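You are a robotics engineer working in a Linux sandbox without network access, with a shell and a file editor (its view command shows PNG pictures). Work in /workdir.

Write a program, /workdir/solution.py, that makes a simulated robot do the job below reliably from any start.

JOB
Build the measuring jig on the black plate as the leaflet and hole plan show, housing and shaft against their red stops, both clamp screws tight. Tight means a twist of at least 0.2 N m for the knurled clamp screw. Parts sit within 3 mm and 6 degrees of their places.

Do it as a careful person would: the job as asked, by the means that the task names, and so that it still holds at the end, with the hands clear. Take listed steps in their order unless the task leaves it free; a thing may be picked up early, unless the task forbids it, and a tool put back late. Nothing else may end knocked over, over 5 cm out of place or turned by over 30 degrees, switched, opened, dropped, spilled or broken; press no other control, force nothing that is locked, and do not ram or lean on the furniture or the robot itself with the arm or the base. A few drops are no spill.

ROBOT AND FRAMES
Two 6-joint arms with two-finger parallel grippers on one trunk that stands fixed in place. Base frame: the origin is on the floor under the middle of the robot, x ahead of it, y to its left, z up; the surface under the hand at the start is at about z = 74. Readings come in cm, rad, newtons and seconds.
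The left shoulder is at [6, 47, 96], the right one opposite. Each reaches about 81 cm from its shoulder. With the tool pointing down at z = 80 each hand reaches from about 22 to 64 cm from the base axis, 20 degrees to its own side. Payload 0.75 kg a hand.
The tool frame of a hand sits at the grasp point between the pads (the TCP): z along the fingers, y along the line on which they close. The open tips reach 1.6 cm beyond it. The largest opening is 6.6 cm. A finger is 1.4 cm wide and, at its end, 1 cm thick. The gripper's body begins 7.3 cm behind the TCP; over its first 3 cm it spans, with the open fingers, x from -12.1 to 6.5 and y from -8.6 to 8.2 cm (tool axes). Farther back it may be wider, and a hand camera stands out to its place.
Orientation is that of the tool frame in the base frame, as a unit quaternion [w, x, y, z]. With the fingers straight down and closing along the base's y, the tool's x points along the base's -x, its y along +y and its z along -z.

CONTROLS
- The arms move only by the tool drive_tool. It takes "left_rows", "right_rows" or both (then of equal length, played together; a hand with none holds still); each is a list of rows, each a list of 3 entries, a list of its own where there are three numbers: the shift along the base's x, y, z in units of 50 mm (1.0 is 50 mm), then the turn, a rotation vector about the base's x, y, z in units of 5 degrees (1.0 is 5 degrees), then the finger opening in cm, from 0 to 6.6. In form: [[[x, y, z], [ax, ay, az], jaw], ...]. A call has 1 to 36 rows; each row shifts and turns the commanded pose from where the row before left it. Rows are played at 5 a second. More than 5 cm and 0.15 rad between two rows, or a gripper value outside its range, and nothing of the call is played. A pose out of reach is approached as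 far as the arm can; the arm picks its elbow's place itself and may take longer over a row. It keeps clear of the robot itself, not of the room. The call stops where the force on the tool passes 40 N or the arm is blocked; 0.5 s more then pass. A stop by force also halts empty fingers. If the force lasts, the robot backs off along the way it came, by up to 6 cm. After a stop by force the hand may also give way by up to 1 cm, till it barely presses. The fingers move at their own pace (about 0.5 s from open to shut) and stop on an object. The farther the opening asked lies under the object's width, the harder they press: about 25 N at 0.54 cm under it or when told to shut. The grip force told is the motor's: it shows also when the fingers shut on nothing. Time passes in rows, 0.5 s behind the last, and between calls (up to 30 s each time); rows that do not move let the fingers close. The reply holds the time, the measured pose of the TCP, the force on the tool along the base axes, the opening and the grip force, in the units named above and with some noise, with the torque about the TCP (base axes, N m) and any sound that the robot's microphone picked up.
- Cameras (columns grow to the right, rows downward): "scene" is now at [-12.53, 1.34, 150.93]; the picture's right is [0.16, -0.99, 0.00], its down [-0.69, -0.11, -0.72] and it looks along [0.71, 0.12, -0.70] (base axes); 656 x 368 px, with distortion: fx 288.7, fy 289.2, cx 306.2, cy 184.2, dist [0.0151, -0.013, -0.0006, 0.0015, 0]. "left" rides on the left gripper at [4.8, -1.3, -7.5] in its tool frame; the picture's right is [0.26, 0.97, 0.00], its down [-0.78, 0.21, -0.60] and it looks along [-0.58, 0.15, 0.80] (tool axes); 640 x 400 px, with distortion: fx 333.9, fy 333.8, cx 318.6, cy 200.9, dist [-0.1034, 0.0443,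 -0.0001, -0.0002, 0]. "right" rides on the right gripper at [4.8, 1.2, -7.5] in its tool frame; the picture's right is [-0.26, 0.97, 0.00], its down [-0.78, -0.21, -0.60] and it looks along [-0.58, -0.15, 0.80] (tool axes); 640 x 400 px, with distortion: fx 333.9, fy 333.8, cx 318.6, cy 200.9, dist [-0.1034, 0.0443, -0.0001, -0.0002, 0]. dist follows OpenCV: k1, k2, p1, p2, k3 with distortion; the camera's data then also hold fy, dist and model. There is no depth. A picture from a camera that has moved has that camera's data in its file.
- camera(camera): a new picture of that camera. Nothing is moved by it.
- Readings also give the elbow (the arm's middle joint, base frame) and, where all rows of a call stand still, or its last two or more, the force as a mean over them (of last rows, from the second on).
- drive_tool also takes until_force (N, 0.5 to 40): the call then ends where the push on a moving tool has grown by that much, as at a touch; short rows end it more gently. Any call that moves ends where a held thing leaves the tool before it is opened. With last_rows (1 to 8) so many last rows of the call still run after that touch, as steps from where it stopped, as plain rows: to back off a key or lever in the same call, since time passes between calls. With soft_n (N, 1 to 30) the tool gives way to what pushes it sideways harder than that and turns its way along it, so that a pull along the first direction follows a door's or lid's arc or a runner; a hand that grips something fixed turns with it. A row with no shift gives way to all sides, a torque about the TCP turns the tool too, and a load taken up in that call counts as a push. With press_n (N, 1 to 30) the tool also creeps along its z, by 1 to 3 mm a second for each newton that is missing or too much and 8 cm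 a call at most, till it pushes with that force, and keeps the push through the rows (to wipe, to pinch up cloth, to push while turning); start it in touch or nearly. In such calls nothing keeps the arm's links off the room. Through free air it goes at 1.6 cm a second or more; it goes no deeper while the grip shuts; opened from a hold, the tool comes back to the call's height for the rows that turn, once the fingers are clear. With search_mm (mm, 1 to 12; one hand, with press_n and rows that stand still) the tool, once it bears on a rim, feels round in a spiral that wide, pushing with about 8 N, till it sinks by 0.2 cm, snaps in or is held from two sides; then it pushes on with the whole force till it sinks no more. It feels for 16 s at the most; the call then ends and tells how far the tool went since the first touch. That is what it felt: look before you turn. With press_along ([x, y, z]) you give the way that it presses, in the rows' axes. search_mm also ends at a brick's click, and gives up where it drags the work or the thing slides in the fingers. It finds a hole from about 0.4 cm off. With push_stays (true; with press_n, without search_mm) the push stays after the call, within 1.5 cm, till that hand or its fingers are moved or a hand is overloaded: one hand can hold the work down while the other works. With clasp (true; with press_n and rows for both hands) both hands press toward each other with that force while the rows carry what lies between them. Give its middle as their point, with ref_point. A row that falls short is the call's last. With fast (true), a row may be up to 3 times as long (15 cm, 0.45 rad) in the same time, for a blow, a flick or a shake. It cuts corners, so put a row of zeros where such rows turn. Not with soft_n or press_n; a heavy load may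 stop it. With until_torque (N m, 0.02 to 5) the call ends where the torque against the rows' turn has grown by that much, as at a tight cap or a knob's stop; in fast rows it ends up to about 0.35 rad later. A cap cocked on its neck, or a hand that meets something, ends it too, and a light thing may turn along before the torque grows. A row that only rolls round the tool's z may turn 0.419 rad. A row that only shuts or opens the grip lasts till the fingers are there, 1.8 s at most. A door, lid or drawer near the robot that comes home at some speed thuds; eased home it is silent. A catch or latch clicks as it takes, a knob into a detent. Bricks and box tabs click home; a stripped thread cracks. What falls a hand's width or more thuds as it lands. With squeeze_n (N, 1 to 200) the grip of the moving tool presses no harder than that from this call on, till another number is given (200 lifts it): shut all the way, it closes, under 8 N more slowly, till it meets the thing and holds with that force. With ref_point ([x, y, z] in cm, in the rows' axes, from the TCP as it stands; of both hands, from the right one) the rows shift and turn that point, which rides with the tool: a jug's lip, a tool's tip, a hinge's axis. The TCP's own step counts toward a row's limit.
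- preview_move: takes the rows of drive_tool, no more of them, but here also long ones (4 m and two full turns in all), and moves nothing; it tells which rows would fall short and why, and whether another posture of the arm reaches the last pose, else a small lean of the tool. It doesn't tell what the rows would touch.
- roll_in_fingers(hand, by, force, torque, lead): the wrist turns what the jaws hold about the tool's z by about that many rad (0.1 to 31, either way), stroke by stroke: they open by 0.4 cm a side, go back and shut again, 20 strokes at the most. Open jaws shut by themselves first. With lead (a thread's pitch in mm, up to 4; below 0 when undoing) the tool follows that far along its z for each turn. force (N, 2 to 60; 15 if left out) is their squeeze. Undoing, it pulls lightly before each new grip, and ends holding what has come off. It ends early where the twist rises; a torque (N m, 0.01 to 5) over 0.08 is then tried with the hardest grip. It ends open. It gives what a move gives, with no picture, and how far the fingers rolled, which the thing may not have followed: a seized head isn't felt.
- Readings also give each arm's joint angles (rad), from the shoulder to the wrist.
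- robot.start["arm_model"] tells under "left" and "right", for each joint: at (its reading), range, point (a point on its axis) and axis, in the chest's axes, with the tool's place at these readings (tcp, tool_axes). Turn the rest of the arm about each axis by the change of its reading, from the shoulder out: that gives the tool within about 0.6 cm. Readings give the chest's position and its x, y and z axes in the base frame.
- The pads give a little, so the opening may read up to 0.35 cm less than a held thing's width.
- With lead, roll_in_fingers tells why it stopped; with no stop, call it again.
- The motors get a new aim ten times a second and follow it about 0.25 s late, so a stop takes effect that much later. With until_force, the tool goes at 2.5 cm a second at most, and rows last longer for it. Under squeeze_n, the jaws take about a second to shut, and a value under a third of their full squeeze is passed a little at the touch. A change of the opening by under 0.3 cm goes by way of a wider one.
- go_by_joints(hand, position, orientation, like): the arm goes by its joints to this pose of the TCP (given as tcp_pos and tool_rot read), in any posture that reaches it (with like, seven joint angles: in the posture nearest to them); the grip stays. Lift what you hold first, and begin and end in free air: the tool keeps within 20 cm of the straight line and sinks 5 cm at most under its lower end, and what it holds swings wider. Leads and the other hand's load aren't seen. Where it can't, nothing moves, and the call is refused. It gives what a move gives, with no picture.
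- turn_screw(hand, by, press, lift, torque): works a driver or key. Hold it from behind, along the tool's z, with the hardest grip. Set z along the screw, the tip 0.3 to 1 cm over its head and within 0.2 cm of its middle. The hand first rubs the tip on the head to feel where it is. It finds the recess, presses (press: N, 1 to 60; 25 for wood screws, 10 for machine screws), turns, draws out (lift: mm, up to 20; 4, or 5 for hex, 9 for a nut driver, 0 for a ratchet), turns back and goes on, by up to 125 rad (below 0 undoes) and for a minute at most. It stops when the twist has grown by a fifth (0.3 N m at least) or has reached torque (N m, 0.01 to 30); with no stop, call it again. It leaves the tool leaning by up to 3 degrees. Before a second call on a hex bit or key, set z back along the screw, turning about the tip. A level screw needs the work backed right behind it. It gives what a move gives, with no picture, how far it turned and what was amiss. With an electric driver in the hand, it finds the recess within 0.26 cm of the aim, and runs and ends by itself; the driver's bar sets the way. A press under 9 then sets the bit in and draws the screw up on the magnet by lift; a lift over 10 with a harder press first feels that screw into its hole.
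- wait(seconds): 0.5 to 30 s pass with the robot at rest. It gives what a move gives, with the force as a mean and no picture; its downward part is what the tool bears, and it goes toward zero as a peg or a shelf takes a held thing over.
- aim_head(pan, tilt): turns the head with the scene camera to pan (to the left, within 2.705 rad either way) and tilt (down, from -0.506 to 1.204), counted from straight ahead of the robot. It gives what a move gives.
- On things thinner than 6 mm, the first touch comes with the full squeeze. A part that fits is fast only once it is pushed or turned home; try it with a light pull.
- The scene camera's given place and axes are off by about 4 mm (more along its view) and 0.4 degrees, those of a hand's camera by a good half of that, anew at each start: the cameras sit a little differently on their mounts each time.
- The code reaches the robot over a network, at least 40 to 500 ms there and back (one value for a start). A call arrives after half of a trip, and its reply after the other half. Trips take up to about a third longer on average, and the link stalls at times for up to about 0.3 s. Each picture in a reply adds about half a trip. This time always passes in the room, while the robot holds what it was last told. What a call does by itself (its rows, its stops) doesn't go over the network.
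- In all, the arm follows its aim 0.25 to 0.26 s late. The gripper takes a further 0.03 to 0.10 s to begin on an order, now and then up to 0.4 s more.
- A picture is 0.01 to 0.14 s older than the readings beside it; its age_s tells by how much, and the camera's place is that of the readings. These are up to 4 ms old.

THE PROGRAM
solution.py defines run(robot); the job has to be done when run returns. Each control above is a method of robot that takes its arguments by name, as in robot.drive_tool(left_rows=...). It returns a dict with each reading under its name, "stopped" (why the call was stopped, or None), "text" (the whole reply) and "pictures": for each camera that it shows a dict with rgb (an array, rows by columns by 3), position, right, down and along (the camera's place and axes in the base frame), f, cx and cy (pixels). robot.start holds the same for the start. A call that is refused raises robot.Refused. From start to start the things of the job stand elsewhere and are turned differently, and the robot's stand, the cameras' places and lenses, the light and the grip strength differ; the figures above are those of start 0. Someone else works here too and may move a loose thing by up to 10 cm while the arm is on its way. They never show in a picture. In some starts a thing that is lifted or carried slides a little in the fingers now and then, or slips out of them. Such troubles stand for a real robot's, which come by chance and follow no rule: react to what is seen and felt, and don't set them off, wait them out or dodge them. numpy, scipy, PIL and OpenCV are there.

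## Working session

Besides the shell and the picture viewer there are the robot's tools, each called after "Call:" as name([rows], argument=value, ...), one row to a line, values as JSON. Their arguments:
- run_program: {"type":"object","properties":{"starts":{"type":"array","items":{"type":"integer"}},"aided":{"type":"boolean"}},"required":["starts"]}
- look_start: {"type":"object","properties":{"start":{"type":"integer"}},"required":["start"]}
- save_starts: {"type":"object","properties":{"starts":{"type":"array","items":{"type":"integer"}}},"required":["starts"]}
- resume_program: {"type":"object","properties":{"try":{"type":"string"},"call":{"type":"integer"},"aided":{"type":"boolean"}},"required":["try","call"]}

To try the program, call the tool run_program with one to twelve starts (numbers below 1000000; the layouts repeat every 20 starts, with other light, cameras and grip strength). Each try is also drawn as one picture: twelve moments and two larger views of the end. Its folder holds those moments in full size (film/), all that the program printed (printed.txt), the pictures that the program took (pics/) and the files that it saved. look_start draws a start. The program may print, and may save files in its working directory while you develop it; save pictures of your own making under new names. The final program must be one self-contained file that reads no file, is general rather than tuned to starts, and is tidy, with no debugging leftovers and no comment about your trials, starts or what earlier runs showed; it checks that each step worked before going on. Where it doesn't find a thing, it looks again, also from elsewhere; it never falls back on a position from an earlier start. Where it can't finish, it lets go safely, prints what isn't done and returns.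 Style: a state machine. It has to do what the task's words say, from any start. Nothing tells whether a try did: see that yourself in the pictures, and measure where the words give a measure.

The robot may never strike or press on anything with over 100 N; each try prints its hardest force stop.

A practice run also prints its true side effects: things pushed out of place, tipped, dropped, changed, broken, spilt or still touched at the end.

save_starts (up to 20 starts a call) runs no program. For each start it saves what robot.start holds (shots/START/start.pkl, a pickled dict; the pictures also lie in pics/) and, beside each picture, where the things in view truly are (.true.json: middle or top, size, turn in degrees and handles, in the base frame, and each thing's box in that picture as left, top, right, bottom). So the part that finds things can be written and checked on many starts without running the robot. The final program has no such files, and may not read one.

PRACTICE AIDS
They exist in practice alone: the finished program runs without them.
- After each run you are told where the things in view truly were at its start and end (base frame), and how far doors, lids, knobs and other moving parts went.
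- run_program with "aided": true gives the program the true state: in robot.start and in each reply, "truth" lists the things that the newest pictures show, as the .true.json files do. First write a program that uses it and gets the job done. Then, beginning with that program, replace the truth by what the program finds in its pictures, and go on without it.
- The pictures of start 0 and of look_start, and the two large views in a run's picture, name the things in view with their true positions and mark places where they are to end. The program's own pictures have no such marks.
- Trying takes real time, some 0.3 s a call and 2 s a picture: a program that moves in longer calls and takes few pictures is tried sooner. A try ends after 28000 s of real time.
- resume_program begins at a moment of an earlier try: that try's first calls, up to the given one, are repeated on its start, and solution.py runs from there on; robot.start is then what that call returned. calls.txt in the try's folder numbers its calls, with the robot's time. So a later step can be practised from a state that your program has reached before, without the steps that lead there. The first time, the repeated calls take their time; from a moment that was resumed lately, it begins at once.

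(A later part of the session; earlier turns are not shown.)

```bash
cd /workdir; cat src/s60_work.py
```

```text
# ---------------------------------------------------------------------------------------------
# Hand work, with a look before and after each step
# ---------------------------------------------------------------------------------------------

TIGHT, DRY_STROKES = 0.2, 2
SEEKS = [(0.12, 0, WAG), (0.22, 0, WAG), (0.12, -0.15, 1.4 * WAG), (0.3, 0, 1.4 * WAG), (0.12, 0.15, 1.8 * WAG),
         (0.22, -0.15, 1.8 * WAG), (0.03, 0, 1.8 * WAG)]
MOST_MENDINGS = 5


def squared(shape, pose):
    """The pose leaned about the shape's middle till its most upright axis is plumb."""
    axis = pose[:3, np.abs(pose[Z, :3]).argmax()]
    return nudged(pose @ shift(*shape.centre), np.r_[0, 0, 0, np.cross(axis * np.sign(axis[Z]), UP)]) @ shift(*-shape.centre)


class Worker:
    """Carries out moves. `width` is how wide the thing in the hand is between the fingers."""

    def __init__(self, cell):
        self.cell, self.width = cell, 0.0

    def approach(self, arm, tool, opening):
        """Bring the hand down to this pose from the free air above it."""
        arm.trim = np.zeros(6)
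        self.cell.travel(arm, self.cell.way_up(arm, tool, SKY - 0.5)[-1])
        if opening != arm.jaw:
            arm.set_jaw(opening)
        arm.slide(tool, 1.5)

    def trimmed(self, view):
        """The view; where it shows the plate's rings, they set it and its arm right."""
        arm = view.arm
        if arm.held:
            arm.held.pose = view.tool @ arm.grip
        holes = PLAIN_HOLES[~hidden(self.cell.bodies(), place(view.pose), PLAIN_HOLES)]
        found = pose_from_rings(view, view.pose, holes, (0.12, 0.003), 2)
        if found is not None:
            foot = inverse(arm.foot(arm.base, arm.errors))
            LOG('   trim', found[2], gap(view.pose, found[0]) * [10, 10, 10, 57, 57, 57])
            arm.trim = arm.trim + backward(foot @ found[0] @ inverse(arm.lens())) - backward(foot @ view.tool)
            view.update()
        else:
            LOG('   no rings', len(holes))
        return view

    def locate(self, thing, views, reaches=WIDE_REACHES):
        """Set the thing's pose to what the views show, plumb unless it clearly leans. A thing that is
        not there is forgotten."""
        kind, shape, pose, bodies = thing.kind, thing.shape, thing.pose, self.cell.bodies(thing)

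        def attempt(start, lean):
            found, support, extent = fit(shape, start, views, (0.5, 0.5, 0.12, lean, lean, 0.15), bodies, reaches)
            return support * extent / (extent + 0.7) + 0.04 * (lean < 0.01), kind.levelled(found)

        starts = [kind.levelled(pose)]
        if kind is SCREWS and pose[Z, Z] > 0.9:
            starts += list(pose @ TOPPLING)
        elif len(views) == 2 and (kind.spigot or kind is STRAPS):
            middle = shift(*kind.filling.mean(0))
            starts.append(starts[0] @ middle @ turn(Y if kind.spigot else Z, np.pi) @ inverse(middle))
        for guesses in (starts, [moved(start, jump) for start in starts[:2] for jump in 0.8 * grid([-1, 1], [-1, 1], [0])]):
            fits = [attempt(guess, 0.05) for guess in guesses]
            fits += [attempt(squared(shape, start), 0.003) for start in (starts[0], max(fits, key=first)[1])
                     if np.abs(start[Z, :3]).max() > np.cos(0.1)]
            merit, found = max(fits, key=first)
            LOG('   locate', ['%.2f' % one[0] for one in fits], gap(pose, kind.nearest_twin(found, pose)) * [10, 10, 10, 57, 57, 57], place(found))
            if merit > SURE:
                thing.pose = kind.nearest_twin(found, pose)
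                return
        self.cell.forget(thing)
        raise Setback('the %s is not where it was' % kind.name)

    def take(self, move):
        """Close in on the thing, looking at it on the way, and grip it."""
        thing, arm, self.width = move.thing, move.arm, move.width
        thing.pose = thing.kind.nearest_twin(thing.pose, move.tool @ inverse(move.hold))
        hold, pad, views = inverse(thing.pose) @ move.tool, shift(*PAD), []

        def goal():
            tool = thing.pose @ hold
            reached = within_limits(arm.joints_for(tool), -0.005)
            return tool if reached else moved(move.tool, gap(move.tool @ pad, tool @ pad)[:3])

        with self.cell.trying(move.tool):
            self.approach(arm, backed_off(move.tool, 5), min(move.width + JAW_ROOM, FULL_OPENING))
        for distance in (2.2, 0.35):
            views.append(HandView(arm))
            self.locate(thing, views)
            if (np.abs(gap(move.tool, thing.pose @ hold)) > np.repeat([0.7, 0.14], 3)).any():
                raise Setback('the %s has shifted' % thing.kind.name)
            with self.cell.trying(move.tool):
                arm.slide(backed_off(goal(), distance), 0.8)
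        with self.cell.trying(move.tool):
            for allowed in (0.25, 0.6):
                arm.settle(pad, goal() @ pad, across=0.1)
                self.locate(thing, views + [HandView(arm)], WIDE_REACHES[3:])
                off = gap(pad, inverse(arm.tool()) @ thing.pose @ move.hold @ pad) * [1, 0, 1, 0, 1, 0]
                LOG('   off', off * [10, 10, 10, 57, 57, 57])
                if length(off[:3]) < allowed:
                    break
            else:
                raise Setback('the fingers do not get to the %s' % thing.kind.name)
            arm.set_jaw(0.0, 5)
            LOG('   grip', off * [10, 10, 10, 57, 57, 57], arm.opening, move.width, arm.reply[arm.side + '_grip_force'])
            arm.held, arm.grip = thing, nudged(pad, off) @ inverse(move.hold @ pad)
            self.width = max(arm.opening, 0.7) if move.rough else move.width
            self.feel(arm)

    def lift(self, arm):
        """Draw what the hand has gripped out of any hole that it stands in."""
        arm.load, start = arm.held.kind.mass, arm.tool() @ arm.grip
        way = start[:3, Z] if start[Z, Z] > 0.9 else UP
        arm.hoist(arm.grip, moved(start, (arm.held.kind.spigot + 0.6) * way), way)
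        self.feel(arm)

    def holds(self, arm):
        """Whether the fingers have a proper hold. A thing that has slipped out of them, or that they
        have gripped badly and not lifted, is given up and forgotten."""
        if -0.5 < arm.opening - self.width < 0.35:
            return True
        if arm.opening > 0.3 and arm.load:
            self.width = arm.opening
        else:
            arm.held.pose = arm.tool() @ arm.grip
            self.cell.forget(arm.held)
            self.open(arm)
        return False

    def feel(self, arm):
        name = arm.held.kind.name
        if not self.holds(arm):
            raise Setback('the fingers have no proper hold of the %s' % name)

    def open(self, arm, room=JAW_ROOM):
        """Ease the fingers off the thing, let it settle, and open them."""
        arm.held, arm.load = None, 0.0
        arm.set_jaw(min(self.width + 0.3, FULL_OPENING), 3)
        arm.set_jaw(min(self.width + room, FULL_OPENING), 4)

    def check_grip(self, arm, spread=1.0):
        """See how the hand lies to the plate, and how the thing lies in the hand."""
        self.feel(arm)
        shape, view = arm.held.shape, self.trimmed(HandView(arm))
        own = [View(view.picture, arm.lens(), finger_bodies(np.eye(4), arm.opening), 0.003)]
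        pivot, down = apply(inverse(arm.grip), PAD[None])[0], -view.tool[Z, :3] * [1, 0, 1]
        best = fit(shape, arm.grip, own, spread * np.array([0.07, 0.12, 0.07, 0.015, 0.025, 0.015]), pivot=pivot)
        initial = best
        if best[1] < 0.75:
            starts = [shift(*PAD + slid * down) @ turn(Y, angle) @ shift(*-PAD) @ arm.grip
                      for slid in (0, 0.35, 0.7) for angle in (0, -0.15, 0.15, -0.35, 0.35)]
            other = max((fit(shape, start, own, (0.25, 0.08, 0.25, 0.015, 0.12, 0.015), pivot=pivot) for start in starts),
                        key=lambda one: one[1] * one[2] / (one[2] + 0.5))
            best = other if other[1] > best[1] + 0.1 else best
        LOG('   in hand %.2f %.2f %.1f' % (initial[1], best[1], best[2]), gap(arm.grip @ shift(*pivot), best[0] @ shift(*pivot)) * [10, 10, 10, 57, 57, 57], arm.opening)
        if best[1] > 0.45:
            arm.grip = best[0]
        arm.held.pose = view.tool @ arm.grip
        return view

    def strap_offset(self, seat, view):
        """For a screw's seat: how far the hole in its strap lies from the thread."""
        strap = next(thing for thing in self.cell.things
                     if thing.kind is STRAPS and thing.seat and thing.seat.name == seat.name)
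        pose, support, extent = self.in_seat(strap, strap.seat, [view])
        LOG('   strap %.2f %.1f' % (support, extent), strap.seat.miss(pose) * [10, 10, 10, 57, 57, 57])
        if extent > 4:
            if support < 0.45 or length(strap.seat.miss(pose)[:3]) > 0.4:
                raise Setback('the strap at %s has shifted' % seat.name)
            strap.pose = pose
        return strap.seat.miss(strap.pose)[:3] * [1, 1, 0]

    def insert(self, arm, seat, stance, view):
        """Feel the thing's tip into its hole, or its hole on to the pin. A screw is left just above its thread."""
        target, screw = stance @ seat.tip, seat.kind is SCREWS
        for pattern in SEEKS:
            point = arm.grip @ seat.tip
            mouth = moved(target, seat.depth * UP + (self.strap_offset(seat, view) if screw else 0))
            if arm.seek(point, mouth, *pattern):
                height = arm.press(point, target, WAG / 2, 0.4 if screw else -0.6)
                LOG('   pressed %.2f' % height, gap(target, arm.tool() @ point) * [10, 10, 10, 57, 57, 57])
                if height < (0.4 if screw else 0.3) and length(gap(target, arm.tool() @ point)[:2]) < 0.42:
                    return arm.settle(point, moved(target, 0.15 * UP), 0.07, 0.15, 5) if screw else arm.relax()
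            else:
                LOG('   missed')
            arm.hoist(point, moved(mouth, 0.4 * UP))
            view = self.check_grip(arm, 0.6)
        raise Setback('the %s does not go in at %s' % (seat.kind.name, seat.name))

    def lay(self, arm, seat, stance):
        """Set the thing down, a little short of its stops if it has any."""
        if seat.push.any():
            arm.slide(moved(stance, 0.7 * UP - 0.45 * seat.push) @ inverse(arm.grip))
            self.check_grip(arm, 0.5)
        height = arm.press(arm.grip @ seat.tip, moved(stance @ seat.tip, -0.2 * seat.push))
        LOG('   laid %.2f' % height, gap(stance, arm.tool() @ arm.grip) * [10, 10, 10, 57, 57, 57])
        arm.relax()

    def push_home(self, arm, seat):
        """Slide the gripped thing against the stops of its seat. Arm and pads give, so the camera tells how
        far it has got; while it sticks, the aim runs ahead."""
        lead, before = np.zeros(6), np.zeros(6)
        for _ in range(16):
            view = self.trimmed(HandView(arm))
            pose, support, _ = self.in_seat(arm.held, seat, [view])
            if support > SURE:
                arm.grip = inverse(view.tool) @ pose
            pose = view.tool @ arm.grip
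            LOG('   pushed %.2f' % support, seat.gaps(pose) * 10, lead * [10, 10, 10, 57, 57, 57])
            if (np.abs(seat.gaps(pose) + STOP_LEAN) < 0.06).all():
                break
            miss = (seat.miss(pose) - np.r_[STOP_LEAN * seat.push, 0, 0, 0]) * np.r_[seat.push, 0, 0, len(seat.stops) > 1]
            sticks = (miss * before > 0) & (np.abs(miss) > 0.7 * np.abs(before))
            lead, before = np.where(sticks, lead - 0.6 * miss, 0.5 * lead * (miss * before > 0)), miss
            arm.edge(arm.grip, nudged(pose, np.clip(lead, -0.25, 0.25) - np.clip(0.7 * miss, -0.15, 0.15)), False, False)

    def put(self, arm, seat, stance):
        thing, planned = arm.held, arm.grip
        above = moved(stance, (seat.depth + seat.hover) * UP - 0.45 * seat.push)
        with self.cell.trying(stance @ inverse(arm.grip)):
            self.approach(arm, above @ inverse(arm.grip), 0.0)
        view = self.check_grip(arm)
        reached = within_limits(arm.joints_for(stance @ inverse(arm.grip)), -0.005)
        if not reached or (np.abs(gap(planned, arm.grip)) > np.repeat([0.5, 0.12], 3)).any():
            stance = Planner(self.cell, thing).stance(arm, inverse(arm.grip), self.width, seat)
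            if stance is None:
                raise Setback('the %s has slid too far in the fingers' % thing.kind.name)
            return self.put(arm, seat, stance)
        with self.cell.trying(stance @ inverse(arm.grip)):
            if seat.depth:
                self.insert(arm, seat, stance, view)
            else:
                self.lay(arm, seat, stance)
        if seat.stops:
            self.push_home(arm, seat)
        self.release(arm, seat)

    def shove(self, move):
        """Bring a thing that lies nearly right against its stops, without lifting it."""
        move.thing.mendings += 1
        self.take(move)
        self.push_home(move.arm, move.seat)
        self.release(move.arm, move.seat)

    def release(self, arm, seat):
        """Let go, and note where the thing has come to be and whether that is its place in the jig."""
        thing = arm.held
        thing.pose = arm.tool() @ arm.grip
        self.open(arm, Planner(self.cell, thing).jaw_room(arm.tool(), self.width) if seat in JIG else JAW_ROOM)
        arm.slide(backed_off(arm.tool(), 4.5), 0.8)
        views = [self.trimmed(HandView(arm))]
        if seat in JIG:
            pose, support, extent = self.in_seat(thing, seat, views)
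            LOG('   confirm %.2f %.1f' % (support, extent), seat.miss(pose) * [10, 10, 10, 57, 57, 57], seat.gaps(pose) * 10)
            if support > SURE and seat.takes(pose, 0.2 * (thing.kind is SCREWS or thing.mendings >= MOST_MENDINGS)):
                thing.pose, thing.seat, thing.mishaps = pose, seat, 0
                return
        self.locate(thing, views)
        if seat in JIG:
            raise Setback('the %s is not well seated at %s' % (thing.kind.name, seat.name))

    def in_seat(self, thing, seat, views):
        """Fit a thing that should be in this seat, free to move the way that the seat lets it."""
        starts, pivot = [thing.kind.nearest_twin(seat.pose, thing.pose)], None
        if thing.kind is SCREWS:
            spread = (0.2, 0.2, 0.06, 0.03, 0.03, 0.1)
        elif thing.kind.spigot:
            spread = (0.02, 0.02, 0.03, 0.05, 0.05, 0.1) if thing.seat else (0.03, 0.03, 0.3, 0.02, 0.02, 0.1)
            pivot = (0, 0, -1)
        else:
            spread = (0.3, 0.3, 0.03, 0.01, 0.01, 0.1)
            starts.append(moved(starts[0], gap(starts[0], thing.pose)[:3] * [1, 1, 0]))
        fits = [fit(thing.shape, start, views, spread, self.cell.bodies(thing), pivot=pivot) for start in starts]
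        return max(fits, key=lambda one: one[1])

    def inspect(self, settled):
        """Look over the jig from several sides. Returns the things that are out of place, and the views.
        Things that can still be put right are judged more strictly than the `settled` ones."""
        cell, wrong = self.cell, []
        things = [thing for thing in cell.things if thing.seat and thing.kind is not SCREWS]
        cell.views = []
        plan = cell.plan_views(np.array([thing.middle() for thing in things]), 3, distance=21)
        views = [self.trimmed(cell.look_from(arm, joints)) for arm, joints in plan]
        for thing in things:
            covered = heights(cell.bodies(thing), place(thing.pose)[None, :2])[0] > thing.middle()[Z]
            pose, support, extent = self.in_seat(thing, thing.seat, views)
            LOG('   inspect', thing.kind.name, thing.seat.name, covered, '%.2f %.1f' % (support, extent), thing.seat.miss(pose) * [10, 10, 10, 57, 57, 57], thing.seat.gaps(pose) * 10)
            if extent > 5 and not (covered and thing.kind.spigot):
                thing.pose = pose if support > 0.45 else thing.pose
                if support < 0.45 or not thing.seat.takes(pose, 0.08 if thing in settled else 0.04):
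                    wrong.append(thing)
        for thing, stop in itertools.product(things, things):
            if stop.seat.name in thing.seat.stops and thing not in wrong and stop not in wrong:
                apart = distance_to([(thing.shape, thing.pose)], apply(stop.pose, np.array([2.3 * UP]))).min() - 0.6
                LOG('   apart', stop.seat.name, '%.2f' % apart)
                wrong += [stop] * bool(apart > 0.15)
        return wrong, views

    def let_go(self, arm):
        """Put down what the hand holds, wherever it can."""
        self.cell.rise(arm)
        planner = Planner(self.cell, arm.held)
        found = planner.way_out(arm, inverse(arm.grip), self.width, planner.on_mat(arm.held.kind.lies, [arm]))
        if found:
            return self.put(arm, *found)
        tool = planner.dump(arm)
        with self.cell.trying(tool):
            self.approach(arm, moved(tool, 1.5 * UP), 0.0)
        self.drop(arm)

    def sweep(self, move):
        arm, thing = move.arm, move.thing
        self.approach(arm, moved(move.start, 3 * UP), 0.0)
        arm.slide(moved(move.start, 0.4 * UP))
        arm.settle(shift(*PAD), move.start @ shift(*PAD), 0.15)
        thing.pose = moved(thing.pose, (place(move.end) - place(move.start)) / 2)
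        self.cell.forget(thing)
        arm.slide(move.end, 0.4, learn=False)
        arm.slide(moved(move.end, 0.5 * unit(place(move.start) - place(move.end)) + 0.5 * UP))

    def drop(self, arm):
        """Lower the hand and what it holds on to whatever is under them, and let go."""
        thing, points = arm.held, apply(arm.tool(), self.cell.outline(arm)[0])
        room = (points[:, Z] - heights(self.cell.bodies(thing), points[:, :2])).min()
        arm.slide(moved(arm.tool(), (0.1 - room) * UP), learn=False)
        thing.pose = arm.tool() @ arm.grip
        self.cell.forget(thing)
        self.open(arm)
        arm.slide(backed_off(arm.tool(), 4.5), 0.8)

    def sight_screw(self, arm, screw):
        """See how far down the screw has gone."""
        view, start = self.trimmed(HandView(arm)), shift(*HOLES[screw.seat.name]) @ shift(z=screw.pose[Z, 3])
        pose, support, _ = fit(SCREW, start, [view], (0.05, 0.05, 0.15, 0.02, 0.02, 0.01), self.cell.bodies(screw))
        LOG('   screw %.2f' % support, place(pose), 'expected %.2f' % screw.pose[Z, 3], np.arccos(pose[2, 2]) / DEG)
        if support < 0.45:
            self.cell.forget(screw)
            raise Setback('the screw is no longer in its hole')
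        screw.pose = moved(start, gap(start, pose)[Z] * UP)

    def stroke(self, arm, screw, holds, dry):
        """Grip the screw's head, unless the stroke is to be dry, and turn through these holds. Returns
        the twist that the wrist reads at the end."""
        pad, axis = shift(*PAD), shift(*HOLES[screw.seat.name])
        levels = screw.pose[Z, 3] - (not dry) * THREAD_PITCH * ARC_STEP * np.arange(len(holds)) / (2 * np.pi)
        tools = axis @ shift(z=np.maximum(levels, SCREW_SEATED)) @ holds
        arm.settle(pad, tools[0] @ pad, 0.1, 0.15, 5)
        if not dry:
            arm.set_jaw(0.0, 5)
        played = arm.follow(arm.joints_for(moved(tools, -0.1 * UP)), learn=False)
        twist = arm.tool()[:3, Z] @ arm.reply[arm.side + '_moment'] / arm.tool()[Z, Z]
        LOG('   stroke', arm.opening, 'twist %.2f' % twist, arm.reply[arm.side + '_moment'], arm.reply[arm.side + '_ft_force'], gap(tools[-1] @ pad, arm.tool() @ pad) * [10, 10, 10, 57, 57, 57])
        screw.pose = axis @ shift(z=max(levels[-1], SCREW_SEATED))
        arm.relax()
        arm.set_jaw(SCREWS.widths[0] + JAW_ROOM, 3)
        if not played:
            raise Setback('the stroke round the screw was cut short')
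        return twist

    def strokes(self, screw, longest, dry=0):
        """Stroke after stroke round the screw's head, the first few of them dry, with a look now and then.
        Yields the turns made so far and the latest twist; the fingers are open then."""
        arm, holds = Planner(self.cell, screw).arc(longest)
        turns = (len(holds) - 1) * ARC_STEP / (2 * np.pi)
        LOG('  arc', arm.side, turns * 360, np.arccos(min(1, -holds[0, 2, 2])) / DEG, holds[0, 2, 0])
        self.approach(arm, backed_off(shift(*place(screw.pose)) @ holds[0], 2), SCREWS.widths[0] + JAW_ROOM)
        self.sight_screw(arm, screw)
        arm.slide(screw.pose @ holds[0])
        for count in itertools.count(1 - dry):
            twist = self.stroke(arm, screw, holds, count < 1)
            if count % 3 == 0:
                self.sight_screw(arm, screw)
            yield max(count, 0) * turns, twist
            arm.find_aim()
            arm.insist(arm.follow(arm.joints_for(moved(screw.pose @ holds[::-1], 0.1 * UP))))

    def run_down(self, screw):
        """Turn the screw in long strokes till it is nearly down."""
        for turns, _ in self.strokes(screw, 150 * DEG):
            if screw.pose[Z, 3] < SCREW_NEARLY_DOWN:
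                return
            if turns > 2.6 and screw.pose[Z, 3] > SCREW_STANDING - 0.1:
                screw.seat = None
                raise Setback('the thread does not take the screw')
            if turns > 7:
                raise Setback('the screw does not go down')

    def tighten(self, screw):
        """Turn the screw in short strokes at the hardest grip till the fingers slip round its head. The twist
        beyond that of the wrist's own friction shows this. It reads low once the pads have relaxed, so a
        lesser one counts if it lasts for a whole turn after the thread has run out."""
        twists, thread = [], max(screw.pose[Z, 3] - SCREW_SEATED, 0) / THREAD_PITCH
        for turns, twist in self.strokes(screw, 45 * DEG, DRY_STROKES):
            twists.append(twist)
            beyond = np.array(twists[DRY_STROKES:]) - np.mean(twists[:DRY_STROKES])
            firm = len(beyond) >= 4 and beyond[-4:].mean() > TIGHT and beyond[-4:].min() > 0.7 * TIGHT
            lasting = turns > thread + 1.2 and beyond[-8:].mean() > 0.5 * TIGHT
            if (firm or lasting) and screw.pose[Z, 3] < SCREW_NEARLY_DOWN:
                screw.tight = True
                return
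            if turns > thread + 2.5:
                raise Setback('the screw does not tighten')
```

```bash
cd /workdir; cat src/s70_job.py; cat src/xd.py
```

```text
# ---------------------------------------------------------------------------------------------
# The job
# ---------------------------------------------------------------------------------------------

MOST_STEPS, MOST_SETBACKS = 160, 10


class Foreman:
    """Decides what is to be moved next."""

    def __init__(self, cell):
        self.cell, self.checked = cell, {}

    def loose(self):
        return [thing for thing in self.cell.things if thing.kind.loose and thing.seat is None]

    def open_seats(self):
        return [seat for seat in JIG if all(thing.seat is not seat for thing in self.cell.things)]

    def slack_screws(self):
        return [thing for thing in self.cell.things if thing.kind is SCREWS and thing.seat and not thing.tight]

    def resting_on(self, thing):
        """The thing and all that would have to come off the jig before it."""
        pile = [thing]
        for other in sorted((other for other in self.cell.things if other.seat), key=lambda other: JIG.index(other.seat)):
            if any(one.seat.bears(other.seat) for one in pile):
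                pile.append(other)
        return pile

    def settled(self):
        """The things in the jig that are not to be put right any more."""
        return [thing for thing in self.cell.things if thing.seat
                and any(other.threaded() or other.mendings >= MOST_MENDINGS for other in self.resting_on(thing))]

    def aside(self, thing):
        """A move that takes the thing to where it can wait, or else one that helps toward that."""
        planner = Planner(self.cell, thing)
        seat = next(seat for seat in self.open_seats() + FULL_JIG if seat.kind is thing.kind)
        return planner.first_move(seat, direct=False) or planner.rescue()

    def early_move(self):
        """Bring out a thing that the jig would stand in the way of by the time that it is needed."""
        for thing in self.loose():
            seats = self.open_seats()
            turns = [k for k, seat in enumerate(seats) if seat.kind is thing.kind]
            if turns and self.checked.get(thing) is not thing.pose and thing.mishaps < 4:
                before = seats[:turns[-1]]
                gone = {seat.kind for seat in before} - {thing.kind}
                then = [other for other in self.cell.things if other.seat or other.kind not in gone]
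                built = [Thing(seat.kind, seat.pose) for seat in before]
                later = Planner(self.cell, thing, then + built).grasp_cost(thing.pose)
                hindered = later > 5 and later >= Planner(self.cell, thing, then).grasp_cost(thing.pose) + 1
                move = self.aside(thing) if hindered else None
                if move:
                    return move
                self.checked[thing] = thing.pose

    def next_move(self, seat):
        """A move toward filling the seat: with a thing for it, or with one that is in the way."""
        things = [thing for thing in self.loose() if thing.kind is seat.kind]
        planners = [Planner(self.cell, thing) for thing in things]
        moves = list(filter(None, (planner.shove(seat) or planner.first_move(seat) for planner in planners)))
        if moves:
            return min(moves, key=lambda move: move.cost + 3 * move.thing.mishaps)
        for thing in things:
            nearness = {other: min(length(other.middle() - at) for at in (thing.middle(), place(seat.pose)))
                        for other in self.loose() if other is not thing}
            near = sorted((other for other in nearness if nearness[other] < 14), key=nearness.get)[:4]
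            for count in range(1, len(near) + 1):
                staying = [other for other in self.cell.things if other not in near[:count]]
                if Planner(self.cell, thing, staying).first_move(seat):
                    move = self.aside(near[count - 1])
                    if move:
                        return move
        return next(filter(None, (planner.rescue() for planner in planners)), None)


class Job:
    """The state machine. Each state is a method that returns the next one; a setback in any of them
    leads to `recover`. `subject` is the thing being worked on, `flaws` are those that cannot be mended."""

    def __init__(self, robot):
        self.robot, self.cell = robot, Cell(robot)
        self.foreman, self.worker = Foreman(self.cell), Worker(self.cell)
        self.move, self.subject, self.inspection_due, self.flaws = None, None, False, []
        self.steps, self.in_a_row = 0, 0

    def run(self, state=None):
        state = state or self.prepare
        while state is not None:
            MARK(self, state)
            try:
                state = state()
            except Exception as trouble:
                print('Setback:', trouble)
                LOG('SETBACK', trouble, '' if isinstance(trouble, Setback) else traceback.format_exc())
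                self.in_a_row += 1
                state = {self.give_up: self.withdraw, self.withdraw: self.report, self.report: None}.get(state, self.recover)

    def prepare(self):
        self.cell.draw_back()
        self.cell.find_work()
        return self.survey

    def survey(self):
        self.cell.search(ALL_KINDS, rounds=3)
        return self.choose

    def search(self):
        cell, lost = self.cell, self.cell.lost
        cell.views, cell.lost = [], None
        cell.search([lost.kind] if lost else [self.foreman.open_seats()[0].kind], lost and lost.middle())
        if lost:
            found = [thing for thing in cell.things if thing.kind is lost.kind][-1]
            found.mishaps, found.mendings, found.rescues = lost.mishaps, lost.mendings, lost.rescues
        return self.choose

    def choose(self):
        seats, self.subject, self.steps = self.foreman.open_seats(), None, self.steps + 1
        if self.steps > MOST_STEPS:
            return self.give_up
        if self.cell.lost:
            return self.search
        if self.inspection_due and len(seats) < len(JIG):
            return self.inspect
        for screw in self.foreman.slack_screws():
            if screw.mishaps < 6 and all(seat.kind is SCREWS for seat in seats):
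                self.subject = screw
                return self.run_down if screw.pose[Z, 3] > SCREW_NEARLY_DOWN else self.tighten
        if not seats:
            return self.withdraw
        if not any(thing.kind is seats[0].kind for thing in self.foreman.loose()):
            return self.search
        self.move = self.foreman.early_move() or self.foreman.next_move(seats[0])
        if self.move is None:
            self.cell.forget(next(thing for thing in self.foreman.loose() if thing.kind is seats[0].kind))
            raise Setback('no way to bring a %s to %s' % (seats[0].kind.name, seats[0].name))
        self.subject = self.move.thing
        if isinstance(self.move, Sweep):
            return self.sweep
        return self.shove if self.move.stance is None else self.fetch

    def fetch(self):
        self.subject.rescues += self.move.rough
        self.worker.take(self.move)
        self.worker.lift(self.move.arm)
        return self.put

    def put(self):
        self.worker.put(self.move.arm, self.move.seat, self.move.stance)
        if self.subject.seat:
            self.in_a_row = 0
            self.inspection_due = self.subject.kind in (HOUSINGS, STRAPS, SCREWS)
        return self.choose

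    def shove(self):
        self.worker.shove(self.move)
        self.in_a_row, self.inspection_due = 0, True
        return self.choose

    def sweep(self):
        self.subject.rescues += 1
        self.worker.sweep(self.move)
        return self.choose

    def run_down(self):
        self.worker.run_down(self.subject)
        return self.tighten

    def tighten(self):
        self.worker.tighten(self.subject)
        self.in_a_row, self.inspection_due = 0, True
        return self.choose

    def inspect(self):
        self.inspection_due, settled = False, self.foreman.settled()
        wrong, views = self.worker.inspect(settled)
        self.flaws = [thing for thing in wrong if thing in settled]
        mendable = [thing for thing in wrong if thing not in settled]
        piles = [[one] if Planner(self.cell, one).shove(one.seat) else self.foreman.resting_on(one) for one in mendable]
        for thing in sum(piles, []):
            thing.seat = None
        for thing in mendable:
            thing.mendings += thing.kind not in (SHAFTS, HOUSINGS)
            print('The %s has to be put right.' % thing.kind.name)
            self.worker.locate(thing, views)
        return self.choose

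    def recover(self):
        if self.subject:
            self.subject.mishaps += 1
            self.subject, self.inspection_due = None, True
        if self.in_a_row >= MOST_SETBACKS:
            return self.give_up
        for arm in self.cell.arms:
            if arm.held:
                self.worker.holds(arm)
            if arm.held and not arm.load:
                self.worker.open(arm)
            if arm.held:
                self.worker.let_go(arm)
        return self.choose if self.cell.mat is not None else self.prepare

    def give_up(self):
        for arm in self.cell.arms:
            if arm.held:
                self.worker.drop(arm)
        return self.withdraw

    def withdraw(self):
        if self.cell.working:
            self.cell.park(self.cell.working)
        return self.report

    def report(self):
        undone = ['%s at %s' % (seat.kind.name, seat.name) for seat in self.foreman.open_seats()]
        undone += ['the screw at %s is not tight' % screw.seat.name for screw in self.foreman.slack_screws()]
        undone += ['the %s at %s is out of place' % (thing.kind.name, thing.seat.name) for thing in self.flaws if thing.seat]
        print('Not done: ' + '; '.join(undone) if undone else 'The jig is built.')


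def run(robot):
    Job(robot).run()


# ---- fault injection: let things fall, and see whether they are got back ----
LIMIT=2800
ORDER=[SHAFTS,STRAPS,SCREWS,SHAFTS,VEES,HOUSINGS,STOPS,SHAFTS,STRAPS,HEELS,BALLS,SHAFTS,RESTS,HOUSINGS]
D=dict(k=(START*5)%len(ORDER),kind=None,drops=0,others=[],t=0); _R=np.random.default_rng(START+1)
_loose,_choose,_put=Foreman.loose,Job.choose,Job.put
Foreman.loose=lambda s:[t for t in _loose(s) if t not in D['others']]
def _next(job):
    while 1:
        D['k']+=1; kind=ORDER[D['k']%len(ORDER)]; C=[t for t in job.cell.things if t.kind is kind]
        if C: break
    C.pop(_R.integers(len(C))); D.update(kind=kind,drops=0,others=C); job.in_a_row=0; job.steps=0; job.cell.lost=None
    JIG[:]=[[s for s in FULL_JIG if s.kind is kind][0]]; LOG('SETBACK-TEST next',kind.name)
def choose(job):
    if D['kind'] is not None and (job.in_a_row>=6 or job.steps>14 or (job.in_a_row>=2 and job.cell.lost is None and job.cell.lacking([D['kind']]))):
        LOG('SETBACK-TEST FAILED',D['kind'].name,job.in_a_row,job.steps); print('FAILED',D['kind'].name); D['kind']=None
    if D['kind'] is None: _next(job)
    return _choose(job)
def put(job):
    m=job.move; arm=m.arm
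    if m.seat is not JIG[0]: return _put(job)
    LOG('SETBACK-TEST have',D['kind'].name,'after',D['drops'],'drops, steps',job.steps,'setbacks',job.in_a_row)
    if D['drops']>=2:
        D['kind']=None; job.worker.let_go(arm); return job.choose
    D['drops']+=1; job.cell.rise(arm); tool=arm.tool()
    goal=nudged(tool,np.r_[0,0,-_R.uniform(0,4),_R.normal(size=2)*.13,0])
    if within_limits(arm.joints_for(goal),.05): arm.slide(goal,1.)
    arm.set_jaw(min(job.worker.width+.5,6.6),3); arm.set_jaw(0.,4); job.in_a_row=job.steps=0; m.thing.mishaps=m.thing.rescues=0
    raise Setback('let fall at %s'%place(arm.tool()))
Job.choose,Job.put=choose,put
```

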